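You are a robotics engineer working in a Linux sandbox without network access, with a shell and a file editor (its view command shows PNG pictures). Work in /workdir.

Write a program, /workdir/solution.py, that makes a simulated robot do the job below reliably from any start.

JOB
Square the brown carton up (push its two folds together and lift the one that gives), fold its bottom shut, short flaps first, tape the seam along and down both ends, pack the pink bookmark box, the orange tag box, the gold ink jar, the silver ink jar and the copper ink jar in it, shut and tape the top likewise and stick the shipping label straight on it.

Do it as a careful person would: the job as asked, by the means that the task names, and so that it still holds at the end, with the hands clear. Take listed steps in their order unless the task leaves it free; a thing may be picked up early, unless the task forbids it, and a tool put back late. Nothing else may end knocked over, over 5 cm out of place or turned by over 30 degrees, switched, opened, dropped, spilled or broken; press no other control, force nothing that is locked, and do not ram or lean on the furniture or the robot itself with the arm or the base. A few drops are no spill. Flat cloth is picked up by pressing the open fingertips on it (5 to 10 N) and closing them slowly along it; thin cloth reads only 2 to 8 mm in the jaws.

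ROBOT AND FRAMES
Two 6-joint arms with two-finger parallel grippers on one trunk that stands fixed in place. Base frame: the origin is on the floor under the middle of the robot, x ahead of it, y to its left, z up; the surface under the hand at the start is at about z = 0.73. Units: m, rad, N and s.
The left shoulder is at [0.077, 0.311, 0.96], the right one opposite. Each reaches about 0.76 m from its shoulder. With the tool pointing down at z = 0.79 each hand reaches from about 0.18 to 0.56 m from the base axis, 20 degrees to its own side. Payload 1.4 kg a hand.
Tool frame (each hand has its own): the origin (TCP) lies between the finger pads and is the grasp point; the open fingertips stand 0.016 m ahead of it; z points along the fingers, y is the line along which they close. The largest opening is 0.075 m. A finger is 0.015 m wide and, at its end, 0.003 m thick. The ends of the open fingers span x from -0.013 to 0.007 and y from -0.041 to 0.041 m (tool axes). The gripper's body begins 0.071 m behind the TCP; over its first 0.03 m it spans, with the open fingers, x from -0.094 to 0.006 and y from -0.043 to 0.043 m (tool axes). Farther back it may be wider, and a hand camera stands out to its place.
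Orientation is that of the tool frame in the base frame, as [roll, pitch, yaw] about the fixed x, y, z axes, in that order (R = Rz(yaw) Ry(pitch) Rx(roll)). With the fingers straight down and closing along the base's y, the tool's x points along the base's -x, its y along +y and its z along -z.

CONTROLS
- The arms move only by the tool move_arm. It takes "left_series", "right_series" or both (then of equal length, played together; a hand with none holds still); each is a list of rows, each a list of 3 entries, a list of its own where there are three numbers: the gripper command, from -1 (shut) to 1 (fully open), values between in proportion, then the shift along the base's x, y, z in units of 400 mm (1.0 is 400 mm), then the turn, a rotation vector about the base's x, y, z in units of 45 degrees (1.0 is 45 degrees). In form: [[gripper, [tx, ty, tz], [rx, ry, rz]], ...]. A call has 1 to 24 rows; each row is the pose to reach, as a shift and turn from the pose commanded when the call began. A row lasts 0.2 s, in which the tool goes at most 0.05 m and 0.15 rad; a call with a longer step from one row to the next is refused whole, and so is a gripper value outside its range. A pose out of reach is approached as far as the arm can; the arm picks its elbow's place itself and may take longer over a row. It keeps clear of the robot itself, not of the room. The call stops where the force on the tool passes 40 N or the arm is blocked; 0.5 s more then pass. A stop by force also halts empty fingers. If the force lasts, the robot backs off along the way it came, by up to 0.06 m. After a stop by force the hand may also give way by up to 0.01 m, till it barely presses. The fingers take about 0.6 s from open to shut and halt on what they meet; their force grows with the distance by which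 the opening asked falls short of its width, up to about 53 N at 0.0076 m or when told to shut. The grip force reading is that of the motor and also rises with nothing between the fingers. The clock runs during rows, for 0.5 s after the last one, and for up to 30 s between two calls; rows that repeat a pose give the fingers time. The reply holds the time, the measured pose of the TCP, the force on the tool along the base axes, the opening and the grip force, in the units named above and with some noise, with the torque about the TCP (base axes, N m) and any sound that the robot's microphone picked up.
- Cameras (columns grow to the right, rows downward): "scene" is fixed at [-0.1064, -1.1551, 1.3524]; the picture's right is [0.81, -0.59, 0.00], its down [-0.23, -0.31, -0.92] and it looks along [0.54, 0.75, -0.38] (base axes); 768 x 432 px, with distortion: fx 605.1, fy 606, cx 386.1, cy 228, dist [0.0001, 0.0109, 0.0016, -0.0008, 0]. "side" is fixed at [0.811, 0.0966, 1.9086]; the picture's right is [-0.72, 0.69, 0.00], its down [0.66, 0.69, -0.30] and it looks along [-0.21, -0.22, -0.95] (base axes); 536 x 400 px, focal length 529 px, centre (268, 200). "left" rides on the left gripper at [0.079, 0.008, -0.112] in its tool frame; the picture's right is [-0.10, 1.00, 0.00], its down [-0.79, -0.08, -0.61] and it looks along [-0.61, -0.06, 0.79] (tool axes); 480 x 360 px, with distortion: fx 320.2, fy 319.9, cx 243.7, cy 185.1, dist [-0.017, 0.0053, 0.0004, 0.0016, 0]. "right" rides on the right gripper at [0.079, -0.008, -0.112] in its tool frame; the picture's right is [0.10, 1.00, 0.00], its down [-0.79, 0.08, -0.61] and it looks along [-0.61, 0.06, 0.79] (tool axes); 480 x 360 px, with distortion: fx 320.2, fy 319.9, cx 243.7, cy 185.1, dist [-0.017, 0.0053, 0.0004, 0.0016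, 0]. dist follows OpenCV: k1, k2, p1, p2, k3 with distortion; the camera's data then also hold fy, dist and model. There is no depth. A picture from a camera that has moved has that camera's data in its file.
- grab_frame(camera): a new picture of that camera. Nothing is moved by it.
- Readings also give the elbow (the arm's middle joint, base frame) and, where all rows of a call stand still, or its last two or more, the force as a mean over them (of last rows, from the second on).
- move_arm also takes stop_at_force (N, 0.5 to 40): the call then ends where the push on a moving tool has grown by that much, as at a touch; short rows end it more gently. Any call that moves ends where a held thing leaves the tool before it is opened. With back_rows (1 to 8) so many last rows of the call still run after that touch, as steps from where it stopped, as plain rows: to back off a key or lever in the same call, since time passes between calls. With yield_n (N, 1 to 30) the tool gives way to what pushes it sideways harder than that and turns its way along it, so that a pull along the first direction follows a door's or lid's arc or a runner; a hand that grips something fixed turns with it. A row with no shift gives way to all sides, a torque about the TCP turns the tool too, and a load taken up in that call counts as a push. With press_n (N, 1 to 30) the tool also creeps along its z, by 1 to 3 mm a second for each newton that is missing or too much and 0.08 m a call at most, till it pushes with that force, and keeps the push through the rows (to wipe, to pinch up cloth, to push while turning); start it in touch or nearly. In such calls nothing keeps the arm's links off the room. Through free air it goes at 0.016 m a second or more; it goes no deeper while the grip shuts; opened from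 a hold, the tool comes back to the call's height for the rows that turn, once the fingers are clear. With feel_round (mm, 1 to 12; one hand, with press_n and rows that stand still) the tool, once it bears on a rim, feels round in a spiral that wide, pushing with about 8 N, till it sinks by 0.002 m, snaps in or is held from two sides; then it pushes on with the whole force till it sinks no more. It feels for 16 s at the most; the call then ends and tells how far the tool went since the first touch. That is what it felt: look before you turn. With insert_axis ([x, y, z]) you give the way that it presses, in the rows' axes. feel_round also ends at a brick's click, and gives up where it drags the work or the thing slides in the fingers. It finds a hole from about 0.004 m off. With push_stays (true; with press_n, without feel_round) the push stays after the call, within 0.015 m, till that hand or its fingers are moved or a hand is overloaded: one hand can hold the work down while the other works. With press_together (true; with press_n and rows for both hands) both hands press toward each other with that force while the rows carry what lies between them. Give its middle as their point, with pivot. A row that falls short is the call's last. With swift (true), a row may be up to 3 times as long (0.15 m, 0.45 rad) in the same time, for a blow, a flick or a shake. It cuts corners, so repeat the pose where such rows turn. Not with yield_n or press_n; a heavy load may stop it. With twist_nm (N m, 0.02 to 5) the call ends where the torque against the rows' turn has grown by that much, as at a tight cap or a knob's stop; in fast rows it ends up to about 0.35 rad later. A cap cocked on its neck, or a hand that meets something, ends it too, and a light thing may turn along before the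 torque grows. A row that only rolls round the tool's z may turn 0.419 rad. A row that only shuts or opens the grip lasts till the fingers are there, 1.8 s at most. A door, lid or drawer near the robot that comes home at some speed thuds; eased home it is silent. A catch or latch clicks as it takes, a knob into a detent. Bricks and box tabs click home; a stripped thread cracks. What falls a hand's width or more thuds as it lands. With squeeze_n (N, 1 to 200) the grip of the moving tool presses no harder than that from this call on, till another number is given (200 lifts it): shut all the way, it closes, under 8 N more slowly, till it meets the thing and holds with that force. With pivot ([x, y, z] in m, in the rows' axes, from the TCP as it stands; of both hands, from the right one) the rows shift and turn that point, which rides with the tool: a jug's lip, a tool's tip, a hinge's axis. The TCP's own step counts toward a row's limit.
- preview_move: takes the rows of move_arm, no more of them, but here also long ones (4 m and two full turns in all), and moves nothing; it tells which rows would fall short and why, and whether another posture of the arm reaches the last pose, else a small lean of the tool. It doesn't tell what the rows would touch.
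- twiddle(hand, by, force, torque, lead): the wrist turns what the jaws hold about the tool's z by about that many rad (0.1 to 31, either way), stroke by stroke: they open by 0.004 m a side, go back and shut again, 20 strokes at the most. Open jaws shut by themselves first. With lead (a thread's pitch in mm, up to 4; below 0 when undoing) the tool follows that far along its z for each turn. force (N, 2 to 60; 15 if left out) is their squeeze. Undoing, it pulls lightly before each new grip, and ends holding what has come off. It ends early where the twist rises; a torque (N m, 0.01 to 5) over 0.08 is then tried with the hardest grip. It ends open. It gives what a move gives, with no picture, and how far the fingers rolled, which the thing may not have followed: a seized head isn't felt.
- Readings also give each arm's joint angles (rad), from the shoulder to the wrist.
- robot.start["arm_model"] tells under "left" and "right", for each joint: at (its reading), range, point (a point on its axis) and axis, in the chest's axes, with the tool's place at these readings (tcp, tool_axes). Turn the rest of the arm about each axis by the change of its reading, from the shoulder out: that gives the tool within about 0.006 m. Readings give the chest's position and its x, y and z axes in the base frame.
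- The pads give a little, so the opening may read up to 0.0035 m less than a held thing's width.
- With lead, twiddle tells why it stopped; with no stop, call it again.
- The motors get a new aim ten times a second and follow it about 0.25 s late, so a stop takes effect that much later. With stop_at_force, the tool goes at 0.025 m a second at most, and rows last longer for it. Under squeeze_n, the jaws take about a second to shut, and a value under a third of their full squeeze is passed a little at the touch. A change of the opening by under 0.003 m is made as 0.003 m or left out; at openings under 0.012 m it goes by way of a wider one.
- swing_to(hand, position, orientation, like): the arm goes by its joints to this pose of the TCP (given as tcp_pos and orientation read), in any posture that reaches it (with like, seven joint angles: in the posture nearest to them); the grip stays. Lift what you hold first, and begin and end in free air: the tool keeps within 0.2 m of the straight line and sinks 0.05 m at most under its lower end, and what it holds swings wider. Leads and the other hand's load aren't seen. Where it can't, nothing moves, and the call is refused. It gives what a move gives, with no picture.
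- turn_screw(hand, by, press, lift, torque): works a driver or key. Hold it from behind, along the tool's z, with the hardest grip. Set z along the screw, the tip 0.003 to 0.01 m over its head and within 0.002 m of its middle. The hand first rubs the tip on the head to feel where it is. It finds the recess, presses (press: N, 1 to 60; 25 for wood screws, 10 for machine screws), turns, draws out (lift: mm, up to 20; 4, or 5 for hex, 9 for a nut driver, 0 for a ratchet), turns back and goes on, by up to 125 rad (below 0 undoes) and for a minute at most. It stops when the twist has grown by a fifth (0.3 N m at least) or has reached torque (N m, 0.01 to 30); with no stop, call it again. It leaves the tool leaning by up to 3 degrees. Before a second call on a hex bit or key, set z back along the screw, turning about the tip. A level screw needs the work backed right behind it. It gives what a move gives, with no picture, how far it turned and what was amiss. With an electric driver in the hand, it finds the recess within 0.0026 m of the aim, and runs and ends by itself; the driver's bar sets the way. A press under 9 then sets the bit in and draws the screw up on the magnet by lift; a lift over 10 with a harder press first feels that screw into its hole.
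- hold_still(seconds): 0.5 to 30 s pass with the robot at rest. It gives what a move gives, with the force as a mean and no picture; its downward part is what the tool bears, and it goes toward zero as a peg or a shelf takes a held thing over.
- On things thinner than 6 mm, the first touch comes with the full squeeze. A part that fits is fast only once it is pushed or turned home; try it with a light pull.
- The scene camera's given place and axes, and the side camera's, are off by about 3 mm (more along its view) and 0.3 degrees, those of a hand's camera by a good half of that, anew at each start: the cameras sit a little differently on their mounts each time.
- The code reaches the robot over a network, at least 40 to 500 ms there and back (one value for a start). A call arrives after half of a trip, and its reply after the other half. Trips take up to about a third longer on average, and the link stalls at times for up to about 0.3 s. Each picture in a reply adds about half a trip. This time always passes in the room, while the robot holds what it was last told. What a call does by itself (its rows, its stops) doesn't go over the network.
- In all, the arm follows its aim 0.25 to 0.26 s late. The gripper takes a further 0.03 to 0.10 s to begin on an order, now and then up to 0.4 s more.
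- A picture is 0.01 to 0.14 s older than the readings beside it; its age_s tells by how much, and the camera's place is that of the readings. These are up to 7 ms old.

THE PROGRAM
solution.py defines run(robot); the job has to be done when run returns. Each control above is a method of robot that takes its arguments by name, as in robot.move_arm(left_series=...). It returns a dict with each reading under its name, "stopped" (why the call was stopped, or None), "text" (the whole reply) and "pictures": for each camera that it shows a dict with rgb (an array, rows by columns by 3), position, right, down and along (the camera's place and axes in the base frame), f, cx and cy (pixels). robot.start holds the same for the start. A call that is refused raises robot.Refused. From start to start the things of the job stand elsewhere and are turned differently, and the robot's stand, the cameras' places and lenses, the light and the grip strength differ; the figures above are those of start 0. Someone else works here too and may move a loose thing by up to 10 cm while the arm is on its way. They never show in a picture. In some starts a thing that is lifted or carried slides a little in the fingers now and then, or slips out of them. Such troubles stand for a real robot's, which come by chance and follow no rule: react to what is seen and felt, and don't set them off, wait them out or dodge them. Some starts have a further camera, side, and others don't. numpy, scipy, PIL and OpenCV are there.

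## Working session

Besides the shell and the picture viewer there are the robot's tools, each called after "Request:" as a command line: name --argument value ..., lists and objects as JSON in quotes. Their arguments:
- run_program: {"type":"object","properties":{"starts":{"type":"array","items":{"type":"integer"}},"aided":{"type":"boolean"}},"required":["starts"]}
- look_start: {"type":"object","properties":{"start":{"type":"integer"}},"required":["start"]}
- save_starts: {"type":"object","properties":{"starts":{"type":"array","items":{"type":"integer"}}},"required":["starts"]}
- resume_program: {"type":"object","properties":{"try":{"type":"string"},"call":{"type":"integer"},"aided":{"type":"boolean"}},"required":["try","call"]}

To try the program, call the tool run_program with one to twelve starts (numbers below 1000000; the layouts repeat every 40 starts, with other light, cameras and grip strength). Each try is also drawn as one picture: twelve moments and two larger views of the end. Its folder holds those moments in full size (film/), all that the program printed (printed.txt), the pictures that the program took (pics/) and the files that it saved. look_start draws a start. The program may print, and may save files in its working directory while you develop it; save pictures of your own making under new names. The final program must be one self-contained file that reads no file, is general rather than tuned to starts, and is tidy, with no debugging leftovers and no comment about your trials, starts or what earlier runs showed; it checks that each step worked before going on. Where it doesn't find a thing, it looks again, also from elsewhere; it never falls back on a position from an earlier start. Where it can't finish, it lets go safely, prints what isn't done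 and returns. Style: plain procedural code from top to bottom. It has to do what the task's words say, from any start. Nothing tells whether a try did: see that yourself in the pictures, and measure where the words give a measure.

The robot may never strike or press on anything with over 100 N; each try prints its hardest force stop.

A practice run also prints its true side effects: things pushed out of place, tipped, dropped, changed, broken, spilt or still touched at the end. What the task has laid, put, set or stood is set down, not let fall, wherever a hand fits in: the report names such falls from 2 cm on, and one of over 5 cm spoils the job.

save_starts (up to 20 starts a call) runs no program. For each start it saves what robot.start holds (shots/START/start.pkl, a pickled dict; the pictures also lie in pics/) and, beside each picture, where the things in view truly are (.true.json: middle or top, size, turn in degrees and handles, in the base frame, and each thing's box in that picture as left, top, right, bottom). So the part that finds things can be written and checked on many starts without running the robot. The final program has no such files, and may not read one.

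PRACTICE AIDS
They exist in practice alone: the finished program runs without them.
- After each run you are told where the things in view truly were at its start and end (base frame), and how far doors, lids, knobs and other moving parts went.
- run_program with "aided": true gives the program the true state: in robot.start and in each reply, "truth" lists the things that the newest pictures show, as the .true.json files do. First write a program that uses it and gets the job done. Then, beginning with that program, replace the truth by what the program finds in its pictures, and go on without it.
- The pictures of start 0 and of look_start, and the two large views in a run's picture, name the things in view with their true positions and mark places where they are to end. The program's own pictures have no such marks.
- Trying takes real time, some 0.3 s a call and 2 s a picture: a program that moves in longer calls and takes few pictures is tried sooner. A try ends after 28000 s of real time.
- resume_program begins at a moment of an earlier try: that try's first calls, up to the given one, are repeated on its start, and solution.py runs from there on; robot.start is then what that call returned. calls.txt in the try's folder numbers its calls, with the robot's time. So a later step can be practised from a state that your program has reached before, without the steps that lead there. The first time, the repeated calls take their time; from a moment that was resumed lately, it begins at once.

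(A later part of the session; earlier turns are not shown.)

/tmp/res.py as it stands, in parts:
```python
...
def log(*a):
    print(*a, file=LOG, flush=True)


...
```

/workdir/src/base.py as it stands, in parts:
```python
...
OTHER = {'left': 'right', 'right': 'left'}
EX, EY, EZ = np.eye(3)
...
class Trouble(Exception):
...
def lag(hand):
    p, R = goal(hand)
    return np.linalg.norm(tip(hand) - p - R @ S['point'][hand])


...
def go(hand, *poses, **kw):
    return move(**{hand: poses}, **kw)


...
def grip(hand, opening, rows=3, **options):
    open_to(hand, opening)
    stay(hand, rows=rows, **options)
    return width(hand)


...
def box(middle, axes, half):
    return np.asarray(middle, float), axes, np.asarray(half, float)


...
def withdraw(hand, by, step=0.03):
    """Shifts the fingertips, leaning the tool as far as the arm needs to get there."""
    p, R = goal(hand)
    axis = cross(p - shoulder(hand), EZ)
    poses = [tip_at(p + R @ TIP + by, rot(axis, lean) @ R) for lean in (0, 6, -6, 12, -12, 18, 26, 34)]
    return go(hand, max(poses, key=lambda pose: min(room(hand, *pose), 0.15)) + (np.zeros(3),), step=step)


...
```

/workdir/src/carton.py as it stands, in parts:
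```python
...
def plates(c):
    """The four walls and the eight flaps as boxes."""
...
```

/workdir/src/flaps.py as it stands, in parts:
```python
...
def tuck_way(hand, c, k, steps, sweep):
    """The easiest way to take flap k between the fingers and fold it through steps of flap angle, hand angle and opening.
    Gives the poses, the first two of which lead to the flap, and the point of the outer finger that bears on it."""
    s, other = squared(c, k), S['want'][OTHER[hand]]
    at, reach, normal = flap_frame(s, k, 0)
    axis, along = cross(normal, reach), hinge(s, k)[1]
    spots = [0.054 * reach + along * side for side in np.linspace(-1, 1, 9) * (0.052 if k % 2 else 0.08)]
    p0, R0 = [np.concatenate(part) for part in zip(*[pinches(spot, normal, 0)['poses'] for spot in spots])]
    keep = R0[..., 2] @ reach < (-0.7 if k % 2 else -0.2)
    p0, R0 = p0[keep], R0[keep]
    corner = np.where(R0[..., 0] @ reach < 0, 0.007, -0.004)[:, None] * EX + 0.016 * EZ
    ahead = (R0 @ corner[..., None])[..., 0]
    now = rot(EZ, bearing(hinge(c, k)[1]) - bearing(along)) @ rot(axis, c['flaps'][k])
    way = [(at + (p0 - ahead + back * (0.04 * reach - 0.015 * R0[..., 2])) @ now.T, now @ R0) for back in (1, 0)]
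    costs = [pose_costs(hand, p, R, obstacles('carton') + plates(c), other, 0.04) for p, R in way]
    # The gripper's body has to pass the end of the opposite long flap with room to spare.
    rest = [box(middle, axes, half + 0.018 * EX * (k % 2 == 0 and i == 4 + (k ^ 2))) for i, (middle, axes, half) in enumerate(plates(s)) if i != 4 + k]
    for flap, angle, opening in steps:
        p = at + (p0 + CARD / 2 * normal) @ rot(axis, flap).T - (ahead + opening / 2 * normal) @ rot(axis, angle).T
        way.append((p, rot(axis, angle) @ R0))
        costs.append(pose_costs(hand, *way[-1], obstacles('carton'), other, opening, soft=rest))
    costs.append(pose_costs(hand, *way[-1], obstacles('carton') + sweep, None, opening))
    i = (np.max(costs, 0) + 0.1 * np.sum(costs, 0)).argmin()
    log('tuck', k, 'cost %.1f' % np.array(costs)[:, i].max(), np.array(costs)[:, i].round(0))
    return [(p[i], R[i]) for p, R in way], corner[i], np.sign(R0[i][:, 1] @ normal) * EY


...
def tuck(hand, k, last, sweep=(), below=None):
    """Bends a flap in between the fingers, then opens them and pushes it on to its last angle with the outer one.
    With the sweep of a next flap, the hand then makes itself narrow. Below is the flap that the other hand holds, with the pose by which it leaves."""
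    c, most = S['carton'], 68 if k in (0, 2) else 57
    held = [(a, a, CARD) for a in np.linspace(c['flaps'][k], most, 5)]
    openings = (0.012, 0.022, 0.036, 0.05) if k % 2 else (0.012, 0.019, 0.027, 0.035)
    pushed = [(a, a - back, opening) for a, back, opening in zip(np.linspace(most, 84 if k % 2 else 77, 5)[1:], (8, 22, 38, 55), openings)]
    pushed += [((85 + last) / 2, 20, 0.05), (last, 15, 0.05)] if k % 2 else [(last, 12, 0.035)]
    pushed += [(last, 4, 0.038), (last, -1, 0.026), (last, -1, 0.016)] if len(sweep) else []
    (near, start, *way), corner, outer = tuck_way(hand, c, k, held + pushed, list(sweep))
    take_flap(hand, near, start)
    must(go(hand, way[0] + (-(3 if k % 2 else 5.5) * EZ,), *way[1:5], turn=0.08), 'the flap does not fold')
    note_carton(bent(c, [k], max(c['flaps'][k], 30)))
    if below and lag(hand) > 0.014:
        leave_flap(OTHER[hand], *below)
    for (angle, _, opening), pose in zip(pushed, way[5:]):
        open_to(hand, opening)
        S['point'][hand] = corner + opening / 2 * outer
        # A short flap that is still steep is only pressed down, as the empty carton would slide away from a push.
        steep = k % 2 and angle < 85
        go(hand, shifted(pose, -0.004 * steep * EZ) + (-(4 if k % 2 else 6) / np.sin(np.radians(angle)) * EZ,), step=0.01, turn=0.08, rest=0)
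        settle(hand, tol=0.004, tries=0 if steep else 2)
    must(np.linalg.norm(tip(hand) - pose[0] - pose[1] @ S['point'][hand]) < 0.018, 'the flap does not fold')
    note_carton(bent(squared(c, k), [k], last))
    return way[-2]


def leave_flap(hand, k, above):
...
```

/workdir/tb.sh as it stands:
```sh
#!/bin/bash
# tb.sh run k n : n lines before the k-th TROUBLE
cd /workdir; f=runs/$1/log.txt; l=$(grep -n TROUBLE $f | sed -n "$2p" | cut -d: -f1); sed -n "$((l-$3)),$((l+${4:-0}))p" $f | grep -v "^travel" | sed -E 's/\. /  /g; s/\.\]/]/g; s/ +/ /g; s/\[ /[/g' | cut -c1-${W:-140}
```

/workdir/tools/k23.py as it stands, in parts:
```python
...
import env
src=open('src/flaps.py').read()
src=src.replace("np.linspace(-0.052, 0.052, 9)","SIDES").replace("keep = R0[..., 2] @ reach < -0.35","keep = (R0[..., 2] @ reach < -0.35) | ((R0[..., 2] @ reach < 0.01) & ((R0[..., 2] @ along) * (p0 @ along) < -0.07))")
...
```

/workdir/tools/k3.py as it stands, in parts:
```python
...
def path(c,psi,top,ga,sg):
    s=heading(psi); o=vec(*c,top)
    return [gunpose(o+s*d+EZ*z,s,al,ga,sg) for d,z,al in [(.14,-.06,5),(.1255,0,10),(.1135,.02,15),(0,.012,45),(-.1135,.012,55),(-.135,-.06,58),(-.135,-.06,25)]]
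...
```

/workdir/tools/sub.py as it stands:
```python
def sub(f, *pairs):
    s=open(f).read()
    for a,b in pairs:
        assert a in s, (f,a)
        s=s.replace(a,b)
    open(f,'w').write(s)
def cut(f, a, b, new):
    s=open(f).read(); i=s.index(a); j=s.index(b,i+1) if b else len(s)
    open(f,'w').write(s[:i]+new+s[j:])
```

```bash
cd /workdir && cat src/main.py; grep -n "^def seal" -A60 src/gun.py
```

```text
# ---------------------------------------------------------------- the job

def let_go():
    """Puts back what the hands hold, frees them from the carton and parks them."""
    for hand in HANDS[::-1]:
        S['point'][hand] = TIP
        name, at = S['taken'].get(hand, (None, None))
        if name is None or width(hand) < 0.01:
            S['slipped'].add(name)
            let_off(hand)
            name = None
            grip(hand, min(width(hand) + 0.015, 0.075) if width(hand) > 0.001 else 0, squeeze_n=200)
        try:
            if 'carton' in S and np.linalg.norm((tip(hand) - S['carton']['middle'])[:2]) < 0.2:
                if not name:
                    withdraw(hand, 0.015 * EZ - 0.05 * goal(hand)[1][:, 2])
                withdraw(hand, max(corners(plates(S['carton']))[:, 2].max() + 0.03 - tip(hand)[2], 0.01) * EZ)
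            else:
                withdraw(hand, 0.03 * EZ)
        except Trouble:
            push(**{hand: 0 * EZ})
        if name:
            travel(hand, shifted(at, 0.04 * EZ))
            go(hand, at, step=0.008)
            grip(hand, min(width(hand) + 0.02, 0.075))
            let_off(hand)
            note(name, S['at'][name])
            withdraw(hand, 0.05 * EZ)
    for hand in HANDS:
        park(hand)


def put_gun_back():
    shift_gun(S['home'])
    for hand in HANDS:
        park(hand)


STEPS = ([('finding the things', survey, ()), ('squaring the carton up', square_up, ()), ('standing it on its top', stand, (0,)),
          ('shutting and taping the bottom', seal, (0,)), ('turning the carton over', stand, (1,))]
         + [('packing the ' + TITLES[name], pack, (name,)) for name in SIZES]
         + [('shutting and taping the top', seal, (1,)), ('taking the label', take_label, ()), ('laying the label on', lay_label, ()),
            ('pressing the label on', press_label, ()), ('putting the tape gun back', put_gun_back, ())])


def attempt(what, step, arguments):
    """Tries a step several times, letting go after each failure. Tells whether it was done."""
    for S['attempt'] in range(TRIES):
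        try:
            log('STEP', what, S.get('n'), S['last'].get('t'))
            step(*arguments)
            mark(what)
            return True
        except (Trouble, S['robot'].Refused) as trouble:
            print('While %s: %s.' % (what, trouble))
            log('TROUBLE', S.get('n'), trouble)
        for _ in range(3):
            try:
                let_go()
                break
            except (Trouble, S['robot'].Refused) as trouble:
                print('While letting go: %s.' % trouble)
        if S['taken']:
            break
    return False


def work(steps):
    for i, step in enumerate(steps):
        if not attempt(*step):
            print('Not done: %s.' % '; '.join(what for what, _, _ in steps[i:]))
            return
    print('The carton is packed, taped and labelled.')
201:def seal(end):
202-    """Folds the end that is up shut and tapes it."""
203-    folded = [k for k in 4 * end + np.array([0, 2, 1, 3]) if S['carton']['flaps'][k] >= 25]
204-    if folded:
205-        view_carton(folded)
206-    shift_gun(gun_rest())
207-    stand(end, 1.2)
208-    fold_flaps(end)
209-    mark('shut')
210-    tape(end)
211-    view_carton()
212-    check_tape(end)
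```

```bash
cd /workdir && python3 - <<'EOF'
exec(open('tools/sub.py').read())
sub('src/flaps.py',
 ("""    keep = R0[..., 2] @ reach < (-0.7 if k % 2 else -0.2)
""","""    # Folded far, a long flap takes the gripper's body past the end of the opposite one, which needs room to spare.
    room = 0.018 if k in (0, 2) and c['flaps'][2 - k] < 60 else 0
    rest = [box(middle, axes, half + room * EX * (i == 6 - k)) for i, (middle, axes, half) in enumerate(plates(s)) if i != 4 + k]
    keep = R0[..., 2] @ reach < (-0.7 if k % 2 else -0.2 if room else -0.3)
"""),
 ("""    # The gripper's body has to pass the end of the opposite long flap with room to spare.
    rest = [box(middle, axes, half + 0.018 * EX * (k % 2 == 0 and i == 4 + (k ^ 2))) for i, (middle, axes, half) in enumerate(plates(s)) if i != 4 + k]
""",""),
 ("""        leave_flap(OTHER[hand], *below)
""","""        leave_flap(OTHER[hand], *below)
    if k % 2 == 0 and lag(hand) > 0.016:
        go(hand, *way[3::-1], turn=0.08)
        grip(hand, 0.04)
        withdraw(hand, 0.05 * EZ)
        raise Trouble('a long flap is blocked')
"""))
EOF
grep -n "^def lag" -A5 src/base.py; W=170 ./tb.sh 130_start468 1 26 44
```

```text
205:def lag(hand):
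206-    p, R = goal(hand)
207-    return np.linalg.norm(tip(hand) - p - R @ S['point'][hand])
208-
209-
210-def width(hand):
 near 0.015 [1 -4 -5] F [-4 -1 -2]
 #715 r [385 -143 807] e [-3 -2 -3] F [-2 4 -2] w21.7/56 
 ! heard: rip
 near 0.025 [1 -3 -3] F [-4 -0 -2]
 #716 r [386 -143 795] e [-1 -1 -2] F [-3 5 -2] w21.7/56 
 near 0.037 [1 -2 -2] F [-6 -0 -2]
 #717 r [387 -142 783] e [-1 -1 -1] F [-3 5 -1] w21.7/56 
 ! heard: rip
 near 0.05 [0 -1 -1] F [-5 -0 -1]
 #718 r [386 -138 785] e [-0 -0 1] F [0 -3 -3] w21.7/56 
 #719 r [365 -97 799] e [-0 -0 -1] F [1 -4 -3] w21.7/56 
 #720 r [364 -98 815] e [-1 -1 -75] F [2 -0 -6] w21.7/56 
 ! right hand out of reach, approached as far as the arm can: row 1 (row 1: the arm would meet the other arm; short by 0.012 m and 0.017 rad)
 #721 l [472 -177 861] e [1 6 -11] F [3 -4 -2] w0.0/40 
heard ripripripripripripripripripripriprip
 #722 l [438 334 1211] e [53 -24 221] F [1 1 1] w0.0/40 
 #723 l [383 358 988] e [-2 0 -2] F [-1 0 1] w0.0/39 
 #724 r [560 52 1223] e [149 689 440] F [0 -1 -2] w21.7/56 stopped in row 24 (right hand): the arm was blocked; the commanded pos
 ! heard: snap
 #725 r [575 -626 1185] e [164 11 402] F [-3 -0 -3] w21.7/56 stopped in row 24 (right hand): the arm was blocked; the commanded pos
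 #726 r [467 -810 1084] e [56 -174 301] F [0 0 -2] w21.7/56 
 #727 r [470 -751 914] e [59 -114 131] F [-0 1 1] w0.0/32 stopped in row 7 (right hand): the held thing left the tool; the comma
TROUBLE 727 the right arm was stopped on its way
 #728 r [470 -750 915] e [1 1 1] F [-0 -0 0] w0.0/32 
 #729 r [471 -751 951] e [1 -0 8] F [-3 5 -1] w0.0/32 
 #730 l [382 358 987] e [-3 1 -3] F [0 1 0] w0.0/40 
 #731 l [385 358 1018] e [-0 1 -2] F [-3 -1 -2] w0.0/40 
 #732 l [385 358 989] e [-0 1 -1] F [3 1 2] w0.0/40 
 #733 r [357 -439 988] e [-2 0 -2] F [2 -1 2] w0.0/31 
anchor right
 #734 r [356 -439 988] e [-3 0 -2] F [2 -1 2] w0.0/32 
STEP shutting and taping the top 734 1481.8
aim right 0.1 [0.35 0.41 -0.84] 0.36
 #735 r [356 -324 1022] e [-2 -2 -1] F [2 -1 2] w0.0/32 
 #737 r [360 -439 989] e [1 1 -1] F [-1 1 -2] w0.0/32 
aim left 0.0 [0.22 -0.75 -0.62] 0.44
 #738 l [388 -25 1010] e [-2 -1 -1] F [-5 -0 -2] w0.0/40 
 see #740 0 ['sc', 'le', 'ri'] found 0.80 [438 -252 783] yaw 117 open 89 [90 90 90 90 88 84 84 116] ERR [-3 -3 1] rot [0 -0 0] open 2 flaps [90 90 90 90 90 92 90 90]
 #741 l [384 357 990] e [-1 -0 0] F [4 0 2] w0.0/39 
 fit gun [0.5431 -0.6918 47.6906] found 0.15 doubt 4.6 [('side', 215), ('scene', 159)] ERR -9 58 11
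 fit gun [0.5708 -0.6858 41.4225] found 0.17 doubt 4.4 [('side', 253), ('scene', 148)] ERR 19 64 4
 fit gun [0.5657 -0.6586 53.804 ] found 0.13 doubt 4.4 [('side', 270), ('scene', 139)] ERR 14 91 17
aim right 0.3 [0.14 -0.05 -0.99] 0.34
 #744 r [387 -584 943] e [2 18 6] F [-3 3 -2] w0.0/32 
 #745 r [384 -602 939] e [-1 -0 1] F [-1 3 -1] w0.0/32 
 fit gun [0.5687 -0.6984 43.5523] found 0.06 doubt 3.5 [('right', 598)] ERR 17 51 7
 fit gun [0.5756 -0.667 53.41 ] found 0.11 doubt 3.8 [('right', 588)] ERR 23 83 16
 fit gun [0.5742 -0.6201 65.2439] found 0.06 doubt 10.4 [('right', 594)] ERR 22 129 28
aim right 1.7 [0.42 -0.03 -0.91] 0.34
 #747 r [415 -659 894] e [-62 25 -31] F [-4 3 -0] w0.0/32 
 #748 r [476 -682 927] e [-1 1 3] F [-4 3 -1] w0.0/32 
 fit gun [0.5647 -0.6955 44.8825] found 0.07 doubt 3.2 [('right', 755), ('right', 598)] ERR 13 54 8
 fit gun [0.5718 -0.6393 63.2453] found 0.07 doubt 5.7 [('right', 621), ('right', 538)] ERR 20 110 26
 fit gun [0.3213 -0.7001 87.8954] found 0.00 doubt 27.6 [('side', 198), ('scene', 163)] ERR -231 49 51
aim right 0.2 [0.18 -0.28 -0.94] 0.34
 #750 r [510 -658 929] e [2 3 2] F [-6 2 -2] w0.0/32 
 fit gun [0.3709 -0.1988 223.8391] found 0.07 doubt 17.4 [('side', 355)] ERR -181 551 -173
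 fit gun [0.3736 -0.2088 335.8413] found 0.09 doubt 25.8 [('side', 338)] ERR -179 541 -61
```

```bash
cd /workdir && sed -n 1,200p src/gun.py
```

```text
# ---------------------------------------------------------------- the tape gun

ROLLER, ROLLER_RADIUS = vec(0.104, -0.051, 0), 0.012
GUN_BALLS = np.array([[0, 0, 0, 0.056], [0.104, -0.051, 0.013, 0.014], [0.104, -0.051, -0.013, 0.014], [0.08, -0.035, 0, 0.024]]
                     + [[x, -0.025, 0, 0.018] for x in (-0.125, -0.15, -0.175)])


def lying_gun(x):
    """The gun's frame: the roll's middle, x along the handle to the nose, z along the roll's axis."""
    return placed(x, TABLE + 0.029)


def gun_hold(side, slant, tilt=0):
    """The tool's pose on the handle, in the gun's frame, clear of the roll; its camera is toward the nose where side is 1."""
    return tip_at(vec(-0.1 if slant < -20 * side else -0.08, -0.025, 0) - 0.016 * rot(EX, tilt) @ EZ, rot(EX, tilt) @ rot(EY, -slant) @ frame(-EZ, side * EX))


def gun_at(roller, toward, lean):
    """The gun in use: its handle leans from upright by lean, toward the end where the tape is torn off."""
    G = rot(cross(toward, EZ), lean) @ np.stack([-EZ, toward, cross(toward, EZ)], 1)
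    return roller - G @ ROLLER, G


def beyond(outer, inner):
    """The frame in which inner is the pose that outer is in the base frame."""
    R = outer[1] @ inner[1].T
    return outer[0] - R @ inner[0], R


def grasp_gun(side, slant, tilt=0):
    """Takes the gun by its handle and lifts it a little, unless it has been moved. Taken with a tilt, it comes to lie square in the fingers."""
    open_to('right', 0.05)
    travel('right', shifted(within(lying_gun(S['at']['gun']), gun_hold(side, slant, tilt)), 0.055 * EZ))
    settle('right', tries=1)
    if not recheck('gun', 'right'):
        return False
    start = within(lying_gun(S['at']['gun']), gun_hold(side, slant, tilt))
    must(room('right', *shifted(start, 0.055 * EZ)) > 0.05, 'the tape gun is out of reach')
    go('right', shifted(start, 0.015 * EZ), step=0.02)
    go('right', start, step=0.005)
    settle('right', tries=1)
    must(0.015 < grip('right', 0, rows=5, squeeze_n=200) < 0.028 + abs(tilt) / 4000, 'the fingers missed the tape gun')
    S['hold'], S['taken']['right'] = beyond((np.zeros(3), np.eye(3)), gun_hold(side, slant)), ('gun', start)
    S['held']['right'] = np.c_[S['hold'][0] + GUN_BALLS[:, :3] @ S['hold'][1].T, GUN_BALLS[:, 3]]
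    S['load']['right'] = np.r_[S['hold'][0] + S['hold'][1] @ vec(-0.01, -0.015, 0), 4.5]
    S['things'].pop('gun')
    must(go('right', shifted(start, (0.04 + abs(tilt) / 1000) * EZ), step=0.015), 'the tape gun slipped from the fingers')
    return True


def drop_gun(x):
    """Lays the gun down at a place and turn."""
    end = beyond(lying_gun(x), S['hold'])
    travel('right', shifted(end, 0.04 * EZ))
    go('right', shifted(end, 0.012 * EZ), step=0.02)
    S['load']['right'] = np.zeros(4)
    go('right', end, step=0.004)
    grip('right', 0.05)
    let_off('right')
    go('right', shifted(end, 0.055 * EZ))
    note('gun', x)


def taping_room(x):
    """How far the joints stay from their ends when the gun is lifted from a place with the hold for taping."""
    return room('right', *shifted(within(lying_gun(x), gun_hold(1, 22)), 0.055 * EZ))


def shift_gun(x):
    """Brings the gun to a place and turn, unless it lies about there; where no one hold will do for the whole turn, in stages."""
    if 'gun' not in S['things']:
        seek('gun', [picture(name) for name in S['fixed']])
    for _ in range(6):
        now, boxes, ways = S['at']['gun'], obstacles('gun')[1:], []
        turn = wrap(x[2] - now[2])
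        if np.linalg.norm((now - x)[:2]) < 0.02 and abs(turn) < 8 and (taping_room(now) > 0.1 or x is S['home']):
            return
        for extra, rest in [(0, 0)] + [(15 + abs(rest) / 10, rest) for rest in range(-120, 121, 20) if 0 < abs(rest) < abs(turn) - 10]:
            there = lying_gun(x - rest * EZ)
            if not rest or (gaps(there[0] + GUN_BALLS[:, :3] @ there[1].T, boxes) - GUN_BALLS[:, 3]).min() > 0.02:
                for hold in [(side, slant, tilt) for side in (-1, 1) for slant in (-30, -15, 0, 12, 22, 32, 45) for tilt in range(-30, 31, 10) if side > 0 or slant > 0]:
                    ends = within(lying_gun(now), gun_hold(*hold)), within(there, gun_hold(*hold[:2]))
                    ways.append((extra + abs(hold[1] - 22) / 30 + abs(hold[2]) / 3, [shifted(end, rise * EZ) + (hold, rest) for end in ends for rise in (0.005, 0.055)]))
        way, cost = easiest('right', ways, boxes, 0.05)
        log('shift gun', 'cost %.1f' % cost, way[0][2:])
        if cost > 80:
            del S['things']['gun']
            raise Trouble('the tape gun is out of reach')
        if grasp_gun(*way[0][2]):
            drop_gun(x - way[0][3] * EZ)
            recheck('gun', 'right')
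    raise Trouble('the tape gun does not come to lie where it should')


def gun_rest():
    """Where the gun lies between its uses, so that it can be taken the right way round for taping."""
    places = [vec(max(0.45 - nearer, S['edge'] + 0.08), min(-0.56 + nearer, bench()[0][1] - 0.31), 45) for nearer in np.arange(0, 0.07, 0.01)]
    return max(places, key=lambda x: min(taping_room(x), 0.3))


def roller_to(place, lean, force, **kw):
    along = seam(S['carton'], 0)[1]
    if not go('right', beyond(gun_at(place, along, lean), S['hold']) + (force,), **kw):
        raise Trouble('the tape gun was stopped')
    return tip('right') - place


def roll_face(start, ahead, into, stations):
    """Rolls along a face of the carton through stations of distance, lean and force. Gives the start anew, on the face as it was felt."""
    for gone, lean, force in stations:
        sunk = roller_to(start + gone * ahead, lean, force * into, step=0.012) @ into
        log('     off %.0f' % (1000 * gone), (1000 * (tip('right') - start - gone * ahead) @ shaft(S['carton'])[0]).round(0))
        must(sunk < 0.025, 'the tape gun has left the carton')
        start = start + np.sign(sunk) * np.clip(abs(sunk) - 0.003, 0, 0.008) * into
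    return start


def round_edge(edge, ahead, into, lean, force, fall, clear):
    """Creeps on till the roller sinks round an edge by fall, or is clear of it, and gives the start on the next face.
    Close to the edge it presses only with this force, since the soft arm leaps round it and a long leap tears the tape."""
    for gone in np.arange(-0.018, 0.036, 0.0045):
        close = (tip('right') - edge) @ ahead > -0.015
        sunk = roller_to(edge + gone * ahead, lean, (force if close else 4.5) * into, step=0.012) @ into
        past = (tip('right') - edge) @ ahead
        log('     edge %.0f past %.0f sunk %.0f' % (1000 * gone, 1000 * past, 1000 * sunk), close)
        if sunk > fall or past > clear:
            return edge + past * ahead + ROLLER_RADIUS * into
    raise Trouble('the tape gun did not come round the carton\'s edge')


def tape(end):
    """One stroke: up the far wall, along the seam and down the near wall, where the tape is torn off."""
    must(grasp_gun(1, 22) or grasp_gun(1, 22), 'the tape gun keeps moving')
    middle, along = seam(S['carton'], end)
    S['point']['right'] = S['hold'][0] + S['hold'][1] @ ROLLER
    across = cross(EZ, along)
    start = middle + (LONG / 2 + CARD + ROLLER_RADIUS) * along + 0.004 * across - 0.055 * EZ
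    travel('right', beyond(gun_at(vec(*gun_rest()[:2], TABLE + 0.05) + 0.06 * EY, heading(-95), -5), S['hold']))
    travel('right', beyond(gun_at(start + 0.05 * along + 0.005 * EZ, along, -5), S['hold']))
    roller_to(start + 0.03 * along - 0.006 * EZ, -10, 0 * EZ, step=0.02)
    settle('right', tries=1)
    roller_to(start + 0.01 * along - 0.004 * EZ, -10, 0 * EZ, step=0.008, rest=0)
    start = roll_face(start, EZ, -along, [(0.004, -10, 5), (0.019, -10, 5)])
    S['heard'] = ''
    start = roll_face(start, EZ, -along, [(0.031, -10, 5)])
    start = round_edge(start + 0.055 * EZ, EZ, -along, -9, 2.2, 0.015, 0.015)
    start = roll_face(start + 0.003 * across, -along, -EZ, [(0.007, -3, 5), (0.016, 0, 8), (0.035, 8, 8), (0.07, 10, 8), (0.113, 12, 8)])
    lift_off('left', 0.03 * EZ - 0.01 * along)
    stroke = [beyond(gun_at(middle - s * along + z * EZ, along, lean), S['hold']) for s, z, lean in ((0, 0.012, 12), (0.06, 0.012, 32), (0.12, 0.012, 50), (0.13, -0.06, 54))]
    bear('left', [middle + s * along + 0.058 * across for s in (-0.045, -0.03, -0.015)], 16, [joints('right', *pose) for pose in stroke])
    mark('steady')
    start = roll_face(start, -along, -EZ, [(0.143, 23, 8), (0.173, 35, 8), (0.198, 45, 7)])
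    start = round_edge(start - (LONG + 0.005) * along - 0.004 * across, -along, -EZ, 47, 4, 0.007, 1)
    torn, trailing = 'snap' in S['heard'], 0
    for depth, lean in ((0.009, 50), (0.015, 53), (0.025, 54), (0.037, 54), (0.05, 54)):
        place = start - (depth + trailing) * EZ
        miss = roller_to(place, lean, 5 * along, step=0.012)
        trailing = np.clip(miss[2] - 0.003, 0, 0.015)
        must(max(miss @ along, miss[2]) < 0.025, 'the tape gun did not come round the carton\'s edge')
        log('     near', depth, (1000 * miss @ shaft(S['carton'])[0]).round(0), 'F', (S['last']['right_wrist_force'] @ shaft(S['carton'])[0]).round(0))
    roller_to(place - 0.004 * along, 54, 0 * EZ, rest=0)
    go('right', shifted(goal('right'), 0.015 * EZ - 0.046 * along), step=0.008)
    go('right', shifted(goal('right'), 0.09 * EZ))
    lift_off('left')
    S['point']['right'] = TIP
    log('heard', S['heard'].replace('None', ''))
    park('left')
    drop_gun(gun_rest())
    must(not torn, 'the tape tore')


def tape_shows(view, at, along, across):
    """Whether a strip as wide as the tape stands out by its hue near a place on the carton; None where the view does not show that place."""
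    points = at + np.arange(-24, 25)[:, None] * 0.002 * across + vec(-0.004, 0, 0.004)[:, None, None] * along
    if not in_sight(view, points[1], []).all():
        return None
    hue = sample(view['hues'], pixels(view, points)[0]).mean(0) * vec(1.3, 0.7)
    rises = np.array([[(hue[m + side * np.arange(5, 10)] - hue[m + side * np.arange(14, 19)]).mean(0) for m in range(18, 31)] for side in (-1, 1)])
    return bool((rises[0] * rises[1]).sum(1).max() > 0.07 ** 2)


def check_tape(end):
    """Looks at the seam and at both ends of the carton, each with the nearer hand."""
    (middle, along), views = seam(S['carton'], end), [picture('scene')]
    across = cross(EZ, along)
    for hand, out in (('right', along), ('left', -along)):
        open_to(hand, 0.075)
        aim_camera(hand, middle + LONG / 2 * out - 0.02 * EZ, -out - 0.8 * EZ, 0.27)
        views.append(picture(hand))
        park(hand)
        wall = [tape_shows(views[-1], middle + (LONG / 2 + CARD) * out - depth * EZ, EZ, across) for depth in (0.018, 0.032)]
        log('  tape wall', hand, wall)
        must(False not in wall, 'the tape does not run down both ends')
    top = [[tape_shows(view, middle + s * along, along, across) for view in views] for s in np.linspace(-0.09, 0.09, 7)]
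    log('  tape top', top)
    must(sum(False in spot[:2] and True not in spot for spot in top) < 3, 'the tape does not cover the seam')
```

```bash
cd /workdir && sed -n 120,330p src/base.py
```

```text
def forward(hand, q):
    return links(hand, q)[2:]


def inverse(hand, p, R):
    """The joint angles of the nominal arm for a tool pose; the elbow comes out beyond straight where it is too far."""
    x, z = R[..., 0], R[..., 2]
    w = p - 0.1663 * z - 0.044 * x - shoulder(hand)
    q1 = np.arctan2(w[..., 1], w[..., 0])
    turn = turns(2, q1)
    q5 = np.arcsin(np.clip((z * turn[..., 1]).sum(-1), -1, 1))
    pitch = (np.arctan2(-z[..., 2], (z * turn[..., 0]).sum(-1)) + 2) % (2 * np.pi) - 2
    link = turn @ turns(1, pitch) @ turns(2, q5)
    q6 = np.arctan2((x * link[..., 1]).sum(-1), -(x * link[..., 2]).sum(-1))
    r, h = np.hypot(w[..., 0], w[..., 1]) - 0.02 - 0.074 * np.cos(pitch), w[..., 2] + 0.074 * np.sin(pitch)
    c = (r * r + h * h - 0.264 ** 2 - 0.2522 ** 2) / (2 * 0.264 * 0.2522)
    bend = np.where(c < 1, np.arccos(np.clip(c, -1, 1)), 1 - c)
    q2 = np.arctan2(r, h) - np.arctan2(0.2522 * np.sin(bend), 0.264 + 0.2522 * np.cos(bend))
    q3 = bend + 0.2402
    return np.stack([q1, q2, q3, pitch - (q2 + q3 - np.pi / 2), q5, q6], -1)


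def true_pose(hand, q, fault=None):
    """Where the tool really is at these joint readings, given the arm's joint offsets and the shift and tilt of its base."""
    fault = S['fault'][hand] if fault is None else fault
    p, R = forward(hand, q + fault[:6])
    B = from_rotvec(vec(fault[9], fault[10], 0))
    return shoulder(hand) + (p - shoulder(hand)) @ B.T + fault[6:9], B @ R


def joints(hand, p, R):
    """The joint readings that bring the tool to a true pose."""
    fault = S['fault'][hand]
    B = from_rotvec(vec(-fault[9], -fault[10], 0))
    return inverse(hand, shoulder(hand) + (p - fault[6:9] - shoulder(hand)) @ B.T, B @ R) - fault[:6]


def strain(hand, q, force, point):
    """How far the soft joints must be led for a point of the tool to push with this force."""
    p, R = forward(hand, q + np.vstack([np.zeros(6), np.eye(6) * 1e-4]))
    tips = p + R @ point
    return (tips[1:] - tips[0]) @ force / 1e-4 / STIFF


def sag(hand, q, push):
    return strain(hand, q, push, S['point'][hand]) + strain(hand, q, S['load'][hand][3] * EZ, S['load'][hand][:3])


def lead(hand, at, force, point=TIP):
    """How far the tool's aim must lie beyond a pose for a point of it to push with this force."""
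    q = joints(hand, *at)
    return np.linalg.norm(forward(hand, q + strain(hand, q, force, point))[0] - forward(hand, q)[0])


def slack(q):
    """How far the joints stay from their ends (rad); below 0 they are out of range."""
    return np.minimum(np.minimum(q - LOW, HIGH - q).min(-1), q[..., 2] - 0.45)


def room(hand, p, R):
    return slack(joints(hand, p, R))


def read_pose(hand, reply=None):
    r = reply or S['last']
    return vec(*r[hand + '_tcp_pos']), Rotation.from_euler('xyz', r[hand + '_orientation']).as_matrix()


def read_joints(hand):
    return inverse(hand, *read_pose(hand))


def pose(hand):
    return true_pose(hand, read_joints(hand))


def goal(hand):
    return true_pose(hand, S['want'][hand])


def tip(hand):
    p, R = pose(hand)
    return p + R @ S['point'][hand]


def lag(hand):
    p, R = goal(hand)
    return np.linalg.norm(tip(hand) - p - R @ S['point'][hand])


def width(hand):
    return S['last'][hand + '_gripper_width']


# ---------------------------------------------------------------- moving

def begin(robot):
    S.update(robot=robot, last=robot.start, fixed=[name for name in robot.start['pictures'] if name not in HANDS], cast={}, nudge={})
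    S.update(things={}, at={}, maybe=[], taken={}, packed=[], slipped=set(), lying=set(), astray=set(), attempt=0, laid=False, heard='')
    for key in ('aim', 'want'):
        S[key] = {h: read_joints(h) for h in HANDS}
    for key, n in (('fault', 11), ('way', 6), ('trim', 6), ('push', 3), ('load', 4), ('held', (0, 4))):
        S[key] = {h: np.zeros(n) for h in HANDS}
    S['grip'] = {h: 1.0 for h in HANDS}
    S['point'] = {h: TIP for h in HANDS}


def steps(a, b, step, turn):
    return max(1, int(np.ceil(max(np.linalg.norm(b[0] - a[0]) / step, np.linalg.norm(rotvec(b[1] @ a[1].T)) / turn))))


def play(plan, **options):
    """Runs equally long lists of (joint angles, push) for one hand or both, leading each joint by its friction and load."""
    aims = {}
    for h, path in plan.items():
        if min(slack(q) for q, _ in path) < min(0.02, slack(S['want'][h]) - 0.03):
            raise Trouble('a pose is out of the %s arm\'s reach' % h)
    for h, path in plan.items():
        aims[h] = [forward(h, S['aim'][h])]
        for q, push in path:
            S['way'][h] = np.clip(S['way'][h] + (q - S['want'][h]) / 0.005, -1, 1)
            S['trim'][h] = S['trim'][h] * np.exp(-np.abs(q - S['want'][h]).max() / 0.6)
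            more = DRAG * S['way'][h] + S['trim'][h] + sag(h, q, push)
            aims[h].append(forward(h, np.clip(q + more, np.maximum(LOW + 0.01, vec(-9, -9, 0.3, -9, -9, -9)), HIGH - 0.01)))
            S['want'][h], S['push'][h] = q, push
    rows = []
    for i in range(len(path)):
        n = max(steps(a[i], a[i + 1], 0.049, 0.147) for a in aims.values())
        rows += [{h: between(a[i], a[i + 1], (k + 1) / n) for h, a in aims.items()} for k in range(n)]
    for i in range(0, len(rows), 24):
        series = {}
        for h in plan:
            p0, R0 = forward(h, S['aim'][h])
            series[h + '_series'] = [[float(S['grip'][h]), ((row[h][0] - p0) / 0.4).tolist(), (rotvec(row[h][1] @ R0.T) / (np.pi / 4)).tolist()]
                                     for row in rows[i:i + 24]]
            S['aim'][h] = inverse(h, *rows[i:i + 24][-1][h])
        reply = S['last'] = S['robot'].move_arm(**series, **options)
        trace(reply, plan)
        S['heard'] += str(reply.get('heard'))
        if reply['stopped'] or 'out of reach' in reply['text']:
            take_stock(plan, reply['stopped'])
            return False
    return True


def take_stock(moved, stopped):
    """After a call has ended early. A stop takes the lead off both arms, so the one that stood by has to press down anew."""
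    for hand in HANDS:
        q = read_joints(hand)
        if stopped:
            S['aim'][hand] = q
        elif hand in moved:
            S['aim'][hand] = q + DRAG * np.sign(S['aim'][hand] - q) + sag(hand, q, S['push'][hand])
            S['astray'].add(hand)
        if hand in moved:
            S['want'][hand] = q
            for key in ('way', 'trim', 'push'):
                S[key][hand] = S[key][hand] * 0
    for hand in HANDS:
        if stopped and S['push'][hand].any():
            S['push'][hand] = S['push'][hand] * EZ
            stay(hand)
    S['last']['stopped'] = stopped


def anchor(hand):
    """Gives a hand in free air its aim outright, since rows only shift the aim and it is not known exactly once a row has fallen short."""
    p, R = forward(hand, S['aim'][hand])
    try:
        S['last'] = S['robot'].swing_to(hand=hand, position=p.tolist(), orientation=Rotation.from_matrix(R).as_euler('xyz').tolist(),
                                        like=S['last'][hand + '_joint angles'])
    except S['robot'].Refused as why:
        log('anchor refused', why)
        return
    log('anchor', hand)
    trace(S['last'], [hand])
    S['astray'].discard(hand)
    if S['last']['stopped']:
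        take_stock([hand], S['last']['stopped'])


def move(step=0.03, turn=0.12, rest=1, options=None, **ways):
    """Moves one hand or both along straight lines through lists of (place, axes) or (place, axes, push); two lists go together."""
    count, plan = max(len(w) for w in ways.values()), {h: [] for h in ways}
    for h, way in ways.items():
        way = [goal(h) + (S['push'][h],)] + list(way) + [way[-1]] * (count - len(way))
        for i in range(count):
            way[i + 1] = (tuple(way[i + 1]) + way[i][2:])[:3]
        ways[h] = way
    for i in range(count):
        n = max(max(steps(w[i], w[i + 1], step, turn), int(np.ceil(np.linalg.norm(w[i + 1][2] - w[i][2]) / 2))) for w in ways.values())
        for h, w in ways.items():
            plan[h] += [(joints(h, *between(w[i], w[i + 1], t)), w[i][2] + (w[i + 1][2] - w[i][2]) * t) for t in np.arange(1, n + 1) / n]
    return play({h: path + path[-1:] * rest for h, path in plan.items()}, **(options or {}))


def go(hand, *poses, **kw):
    return move(**{hand: poses}, **kw)


def must(done, what):
    if not done:
        raise Trouble(what)


def push(**forces):
    return move(**{h: [goal(h) + (f,)] for h, f in forces.items()})


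def press(hand, at, force):
    """Presses down at a pose with as much of a force as the soft arm gives without taking itself for blocked."""
```

```bash
cd /workdir && sed -n 482,680p src/base.py; grep -n "arm would meet" runs/1[23]*_start*/log.txt | cut -c1-60,130-220 | head -20
```

```text
def plan(hand, stages):
    """Picks a tool pose for each stage, so that the hand keeps clear and turns little.
    A stage holds poses, opening and boxes, and perhaps soft (boxes), other (the other arm's joints),
    off (a shift that the tool must be able to make), force (with which it is to push) and extra (a cost for each pose)."""
    layers = []
    for stage in stages:
        p, R = stage['poses']
        cost = (give(hand, p, R, stage.get('force', np.zeros(3))) / 0.02) ** 2 + stage.get('extra', 0)
        for at in [p] + ([p + stage['off']] if 'off' in stage else []):
            cost = cost + pose_costs(hand, at, R, stage['boxes'], stage.get('other'), stage['opening'], stage.get('soft', ()))
        keep = np.argsort(cost)[:500]
        keep = keep[cost[keep] < 60]
        if not len(keep):
            return None, np.inf
        total, came = cost[keep], None
        if layers:
            before, sofar, _ = layers[-1]
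            swing = np.arccos(np.clip((R[keep].reshape(-1, 9) @ before[1].reshape(-1, 9).T - 1) / 2, -1, 1))
            options = sofar + (swing / 0.5) ** 2 + 0.6 * swing + 100 * (swing > 0.9)
            came, total = options.argmin(1), total + options.min(1)
        layers.append(((p[keep], R[keep]), total, came))
    k, poses = layers[-1][1].argmin(), []
    cost = layers[-1][1][k]
    for (p, R), _, came in layers[::-1]:
        poses.insert(0, (p[k], R[k]))
        k = k if came is None else came[k]
    return poses, cost


def easiest(hand, ways, boxes, opening=None):
    """Of (extra cost, list of poses), the list that the arm can follow most easily, with its cost."""
    p, R = [np.array([at[i] for _, way in ways for at in way]) for i in (0, 1)]
    costs = pose_costs(hand, p, R, boxes, None, opening).reshape(len(ways), -1).max(1) + [extra for extra, _ in ways]
    return ways[costs.argmin()][1], costs.min()


def joint_line(corners, step):
    path = [corners[0][None]]
    for a, b in zip(corners, corners[1:]):
        n = int(np.abs(b - a).max() / step) + 1
        path.append(a + (b - a) * np.arange(1, n + 1)[:, None] / n)
    return np.vstack(path)


def travel(hand, target, roughly=False):
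    """Takes a hand by its joints to a pose, on a way that keeps clear of the things and of the other arm.
    Where the robot will not go the whole way, it tries another; roughly, it is content with as far as it got.
    An arm that merely sags under its load may be taken for blocked."""
    for k in range(3):
        arrived = play({hand: [(q, np.zeros(3)) for q in free_way(hand, joints(hand, *target), k)]})
        if arrived and (hand in S['astray'] or (lag(hand) > 0.008 and hand not in S['taken'])):
            anchor(hand)
        if arrived or roughly:
            return
        must('blocked' in (S['last']['stopped'] or 'blocked'), 'the %s arm was stopped on its way' % hand)
    raise Trouble('the %s arm does not get where it should' % hand)


def free_way(hand, q1, seed):
    """Joint angles that lead to q1 clear of everything; with seed 0, the straight way is among those tried."""
    boxes, shape = obstacles(), hand_shape(hand)
    shape = np.vstack([shape, np.r_[TIP, 0.008, 0]])

    def clearance(q):
        (middles, radii, _), other = arm_balls(hand, q, shape), S['want'][OTHER[hand]]
        return np.minimum((np.minimum(gaps(middles, boxes), apart(middles, OTHER[hand], other) - 0.01) - radii).min(-1), crowding(hand, q, other) - 0.125)

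    q0 = S['want'][hand]
    ends = np.maximum(clearance(np.array([q0, q1])), 0.004)
    ways, chance = [[q0, q1]][seed:], np.random.default_rng(seed)
    for k in range(80 * seed, 300):
        lift = [vec(0, -chance.uniform(0, 0.25 + k / 300), 0, 0, 0, 0) + chance.normal(0, 0.04 + k / 900, 6) for _ in range(2)]
        t = chance.uniform(0, 0.4, 2) * (k % 2)
        ways.append([q0, q0 + (q1 - q0) * t[0] + lift[0], q1 + (q0 - q1) * t[1] + lift[1], q1])
    best = -np.inf, None
    for way in sorted(ways, key=lambda w: np.linalg.norm(np.diff(w, axis=0), axis=1).sum()):
        q = joint_line(way, 0.04)[1:]
        if slack(q).min() < min(0.08, slack(q0), slack(q1)):
            continue
        need = np.minimum(0.03, np.minimum(ends[0] - 0.003 + 0.06 * np.abs(q - q0).max(1), ends[1] - 0.003 + 0.06 * np.abs(q - q1).max(1)))
        best = max(best, ((clearance(q) - need).min(), way), key=lambda b: b[0])
        if best[0] >= 0:
            break
    log('travel', hand, round(best[0], 3), ends.round(3))
    if best[0] < -0.02:
        raise Trouble('the %s arm finds no free way' % hand)
    q = joint_line(best[1], 0.1)
    if hand in S['taken']:
        # What is carried is kept low, so that it does not fall far if it slips.
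        lower, i = q + np.arange(0, 0.6, 0.025)[:, None, None] * vec(0, 1, 0, -1, 0, 0), np.arange(len(q))
        depth = ((clearance(lower[1:]) > 0.035) & (slack(lower[1:]) >= np.minimum(slack(q), 0.15))).cumprod(0).sum(0) * (i > 0) * (i < i[-1])
        q = lower[(depth + 3 * np.abs(i - i[:, None])).min(1), i]
    return list(q[1:]) + [q1]


def let_off(hand):
    """Notes that a hand holds nothing."""
    S['held'][hand], S['load'][hand] = np.zeros((0, 4)), np.zeros(4)
    S['taken'].pop(hand, None)


def withdraw(hand, by, step=0.03):
    """Shifts the fingertips, leaning the tool as far as the arm needs to get there."""
    p, R = goal(hand)
    axis = cross(p - shoulder(hand), EZ)
    poses = [tip_at(p + R @ TIP + by, rot(axis, lean) @ R) for lean in (0, 6, -6, 12, -12, 18, 26, 34)]
    return go(hand, max(poses, key=lambda pose: min(room(hand, *pose), 0.15)) + (np.zeros(3),), step=step)


def park(hand):
    way = heading(10 if hand == 'left' else -25)
    travel(hand, tip_at(shoulder(hand) + 0.33 * way + 0.03 * EZ, frame(0.5 * way - EZ, -way)))


def camera_mount(hand):
    """The hand camera's place and its axes (right, down, along) in the tool frame."""
    s = 1 if hand == 'left' else -1
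    right, along = vec(-0.10 * s, 1, 0), unit(vec(-0.61, -0.06 * s, 0.79))
    right = unit(right - along * (right @ along))
    return vec(0.079, 0.008 * s, -0.112), np.stack([right, cross(along, right), along], 1)


def aim_camera(hand, target, toward, distance):
    """Brings a hand's camera to look at a target, as nearly along toward as the arm allows."""
    at, axes = camera_mount(hand)
    sight = unit(axes @ vec(0, -0.22, 1))
    R = np.concatenate([tool_axes()] * 3)
    far = distance * np.repeat([1, 0.85, 1.2], len(tool_axes()))
    p = target - far[:, None] * (R @ sight) - R @ at
    cost = pose_costs(hand, p, R, obstacles(), S['want'][OTHER[hand]], 0.075) + 12 * (1 - R @ sight @ unit(toward)) + np.abs(far / distance - 1) * 2
    i = cost.argmin()
    log('aim', hand, cost[i].round(1), (R[i] @ sight).round(2), far[i])
    travel(hand, (p[i], R[i]), roughly=True)
runs/120_start348/log.txt:120:     ! right hand out of reachthe other arm; short by 0.006 m and 0.035 rad)
runs/120_start348/log.txt:123:     ! right hand out of reachthe other arm; short by 0.006 m and 0.017 rad)
runs/120_start348/log.txt:126:     ! right hand out of reachthe other arm; short by 0.009 m and 0.035 rad)
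runs/120_start348/log.txt:129:     ! right hand out of reachthe other arm; short by 0.019 m and 0.14 rad)
runs/120_start348/log.txt:132:     ! right hand out of reachthe other arm; short by 0.029 m and 0.14 rad)
runs/120_start348/log.txt:135:     ! right hand out of reachthe other arm; short by 0.012 m and 0.087 rad)
runs/120_start348/log.txt:138:     ! right hand out of reachthe other arm; short by 0.012 m and 0.087 rad)
runs/120_start348/log.txt:142:     ! right hand out of reachthe other arm; short by 0.018 m and 0.105 rad)
runs/120_start348/log.txt:145:     ! right hand out of reachthe other arm; short by 0.014 m and 0.035 rad)
runs/123_start353/log.txt:541:     ! left hand out of reach, the other arm; short by 0.014 m and 0.017 rad)
runs/123_start353/log.txt:547:     ! left hand out of reach,he other arm; short by 0.027 m and 0.035 rad)
runs/123_start353/log.txt:552:     ! right hand out of reachthe other arm; short by 0.017 m and 0.087 rad)
runs/123_start353/log.txt:556:     ! left hand out of reach,he other arm; short by 0.025 m and 0.017 rad)
runs/123_start353/log.txt:558:     ! left hand out of reach,he other arm; short by 0.025 m and 0.035 rad)
runs/123_start354/log.txt:18:     ! right hand out of reach, the robot's body; short by 0.005 m and 0.035 rad)
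runs/124_start405/log.txt:407:     ! left hand out of reach,he other arm; short by 0.017 m and 0.017 rad)
runs/124_start405/log.txt:410:     ! left hand out of reach, the other arm; short by 0.009 m and 0.017 rad)
runs/124_start405/log.txt:414:     ! left hand out of reach,he other arm; short by 0.027 m and 0.035 rad)
runs/124_start406/log.txt:402:     ! left hand out of reach,he other arm; short by 0.006 m and 0.017 rad)
runs/124_start406/log.txt:405:     ! left hand out of reach,he other arm; short by 0.031 m and 0.105 rad)
```

```bash
cd /workdir && grep -n -A22 "#719 r" runs/130_start468/log.txt | cut -c1-160; grep -h "^bear left" runs/130_start*/log.txt | tr '\n' ' '; cat > tools/hi.py <<'EOF'
import glob,re,sys,os
for run in sorted(sum([glob.glob('/workdir/runs/%s_start*'%b) for b in sys.argv[1:]],[])):
    L=open(run+'/log.txt').read().split('\n'); out=[]
    for i,l in enumerate(L):
        if l.startswith('heard'):
            seq=[]
            for x in L[i-4:i+14]:
                m=re.match(r'\s+#(\d+) r \[\s*(-?\d+)\.?\s+(-?\d+)\.?\s+(-?\d+)',x)
                if m: seq.append(m.group(4))
                elif 'snap' in x and 'heard:' in x: seq.append('snap')
                elif x.startswith('travel right'): seq.append('T'+x.split()[2])
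                elif 'out of reach' in x: seq.append('OOR')
            print(os.path.basename(run),' '.join(seq))
EOF
python3 tools/hi.py 130
```

```text
1073:  #719 r [365. -97. 799.] e [-0. -0. -1.] F [ 1. -4. -3.] w21.7/56 
1074-  #720 r [364. -98. 815.] e [ -1.  -1. -75.] F [ 2. -0. -6.] w21.7/56 
1075-     ! right hand out of reach, approached as far as the arm can: row 1 (row 1: the arm would meet the other arm; short by 0.012 m and 0.017 rad)
1076-  #721 l [ 472. -177.  861.] e [  1.   6. -11.] F [ 3. -4. -2.] w0.0/40 
1077-heard ripripripripripripripripripripriprip
1078-travel left -0.007 [0.004 0.068]
1079-  #722 l [ 438.  334. 1211.] e [ 53. -24. 221.] F [1. 1. 1.] w0.0/40 
1080-  #723 l [383. 358. 988.] e [-2.  0. -2.] F [-1.  0.  1.] w0.0/39 
1081-travel right -0.001 [0.004 0.013]
1082-  #724 r [ 560.   52. 1223.] e [149. 689. 440.] F [ 0. -1. -2.] w21.7/56 stopped in row 24 (right hand): the arm was blocked; the commanded pos
1083-     ! heard: snap
1084-travel right 0.003 [0.029 0.013]
1085-  #725 r [ 575. -626. 1185.] e [164.  11. 402.] F [-3. -0. -3.] w21.7/56 stopped in row 24 (right hand): the arm was blocked; the commanded pos
1086-travel right 0.003 [0.031 0.013]
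1087-  #726 r [ 467. -810. 1084.] e [  56. -174.  301.] F [ 0.  0. -2.] w21.7/56 
1088-  #727 r [ 470. -751.  914.] e [  59. -114.  131.] F [-0.  1.  1.] w0.0/32 stopped in row 7 (right hand): the held thing left the tool; the comma
1089-TROUBLE 727 the right arm was stopped on its way
1090-  #728 r [ 470. -750.  915.] e [1. 1. 1.] F [-0. -0.  0.] w0.0/32 
1091-  #729 r [ 471. -751.  951.] e [ 1. -0.  8.] F [-3.  5. -1.] w0.0/32 
1092-  #730 l [382. 358. 987.] e [-3.  1. -3.] F [0. 1. 0.] w0.0/40 
1093-  #731 l [ 385.  358. 1018.] e [-0.  1. -2.] F [-3. -1. -2.] w0.0/40 
1094-travel left 0.038 [0.068 0.068]
1095-  #732 l [385. 358. 989.] e [-0.  1. -1.] F [3. 1. 2.] w0.0/40 
bear left cost 2.1 bear left cost 1.5 bear left cost 1.9 bear left cost 1.9 bear left cost 4.5 bear left cost 3.7 bear left cost 1.5 bear left cost 2.3 bear left cost 2.0 bear left cost 2.1 bear left cost 2.5 bear left cost 1.8 bear left cost 1.8 bear left cost 2.2 bear left cost 1.5 bear left cost 2.0 bear left cost 1.5 bear left cost 2.3 bear left cost 1.5 bear left cost 2.6 bear left cost 2.4 bear left cost 3.5 bear left cost 16.9 130_start443 869 958 snap T0.003 1178 804 787 759 747 748 797
130_start443 798 889 snap T0.002 1069 833 789 759 740 740 OOR 790
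130_start454 871 960 snap T0.003 968 778 755 746 745 797
130_start454 799 886 snap T0.003 951 781 754 745 745 798
130_start457 871 959 snap T0.003 1177 786 787 759 744 744 796
130_start457 797 886 snap T0.003 1171 787 758 744 745 795
130_start460 868 960 snap T0.003 953 780 758 741 742 797
130_start460 800 890 snap T0.003 1027 781 759 743 743 798
130_start461 870 958 snap T0.003 992 785 760 744 744 797
130_start461 805 895 snap T0.003 967 788 758 746 747 797
130_start463 873 961 snap T0.003 1194 805 787 758 746 746 797
130_start463 800 893 snap T0.003 975 789 758 749 748 801 801 824
130_start463 800 889 snap T-0.003 1258 1170 807 786 759 741 741 796
130_start464 872 962 snap T0.003 949 784 759 743 741 793
130_start464 799 888 snap T0.003 922 788 760 741 742 798
130_start465 871 962 snap T0.003 954 787 757 744 743 798
130_start465 801 891 snap T0.003 951 788 759 743 744 796
130_start466 871 961 snap T0.003 1078 783 758 745 744 796
130_start466 797 889 snap T0.003 964 785 759 744 745 797
130_start467 869 960 snap T0.003 1073 787 760 744 744 797
130_start467 797 888 snap T0.003 977 787 760 746 746 796
130_start468 873 964 snap T0.0 1058 786 758 743 744 796
130_start468 799 815 OOR T-0.001 1223 snap T0.003 1185 T0.003 1084 914 915
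```

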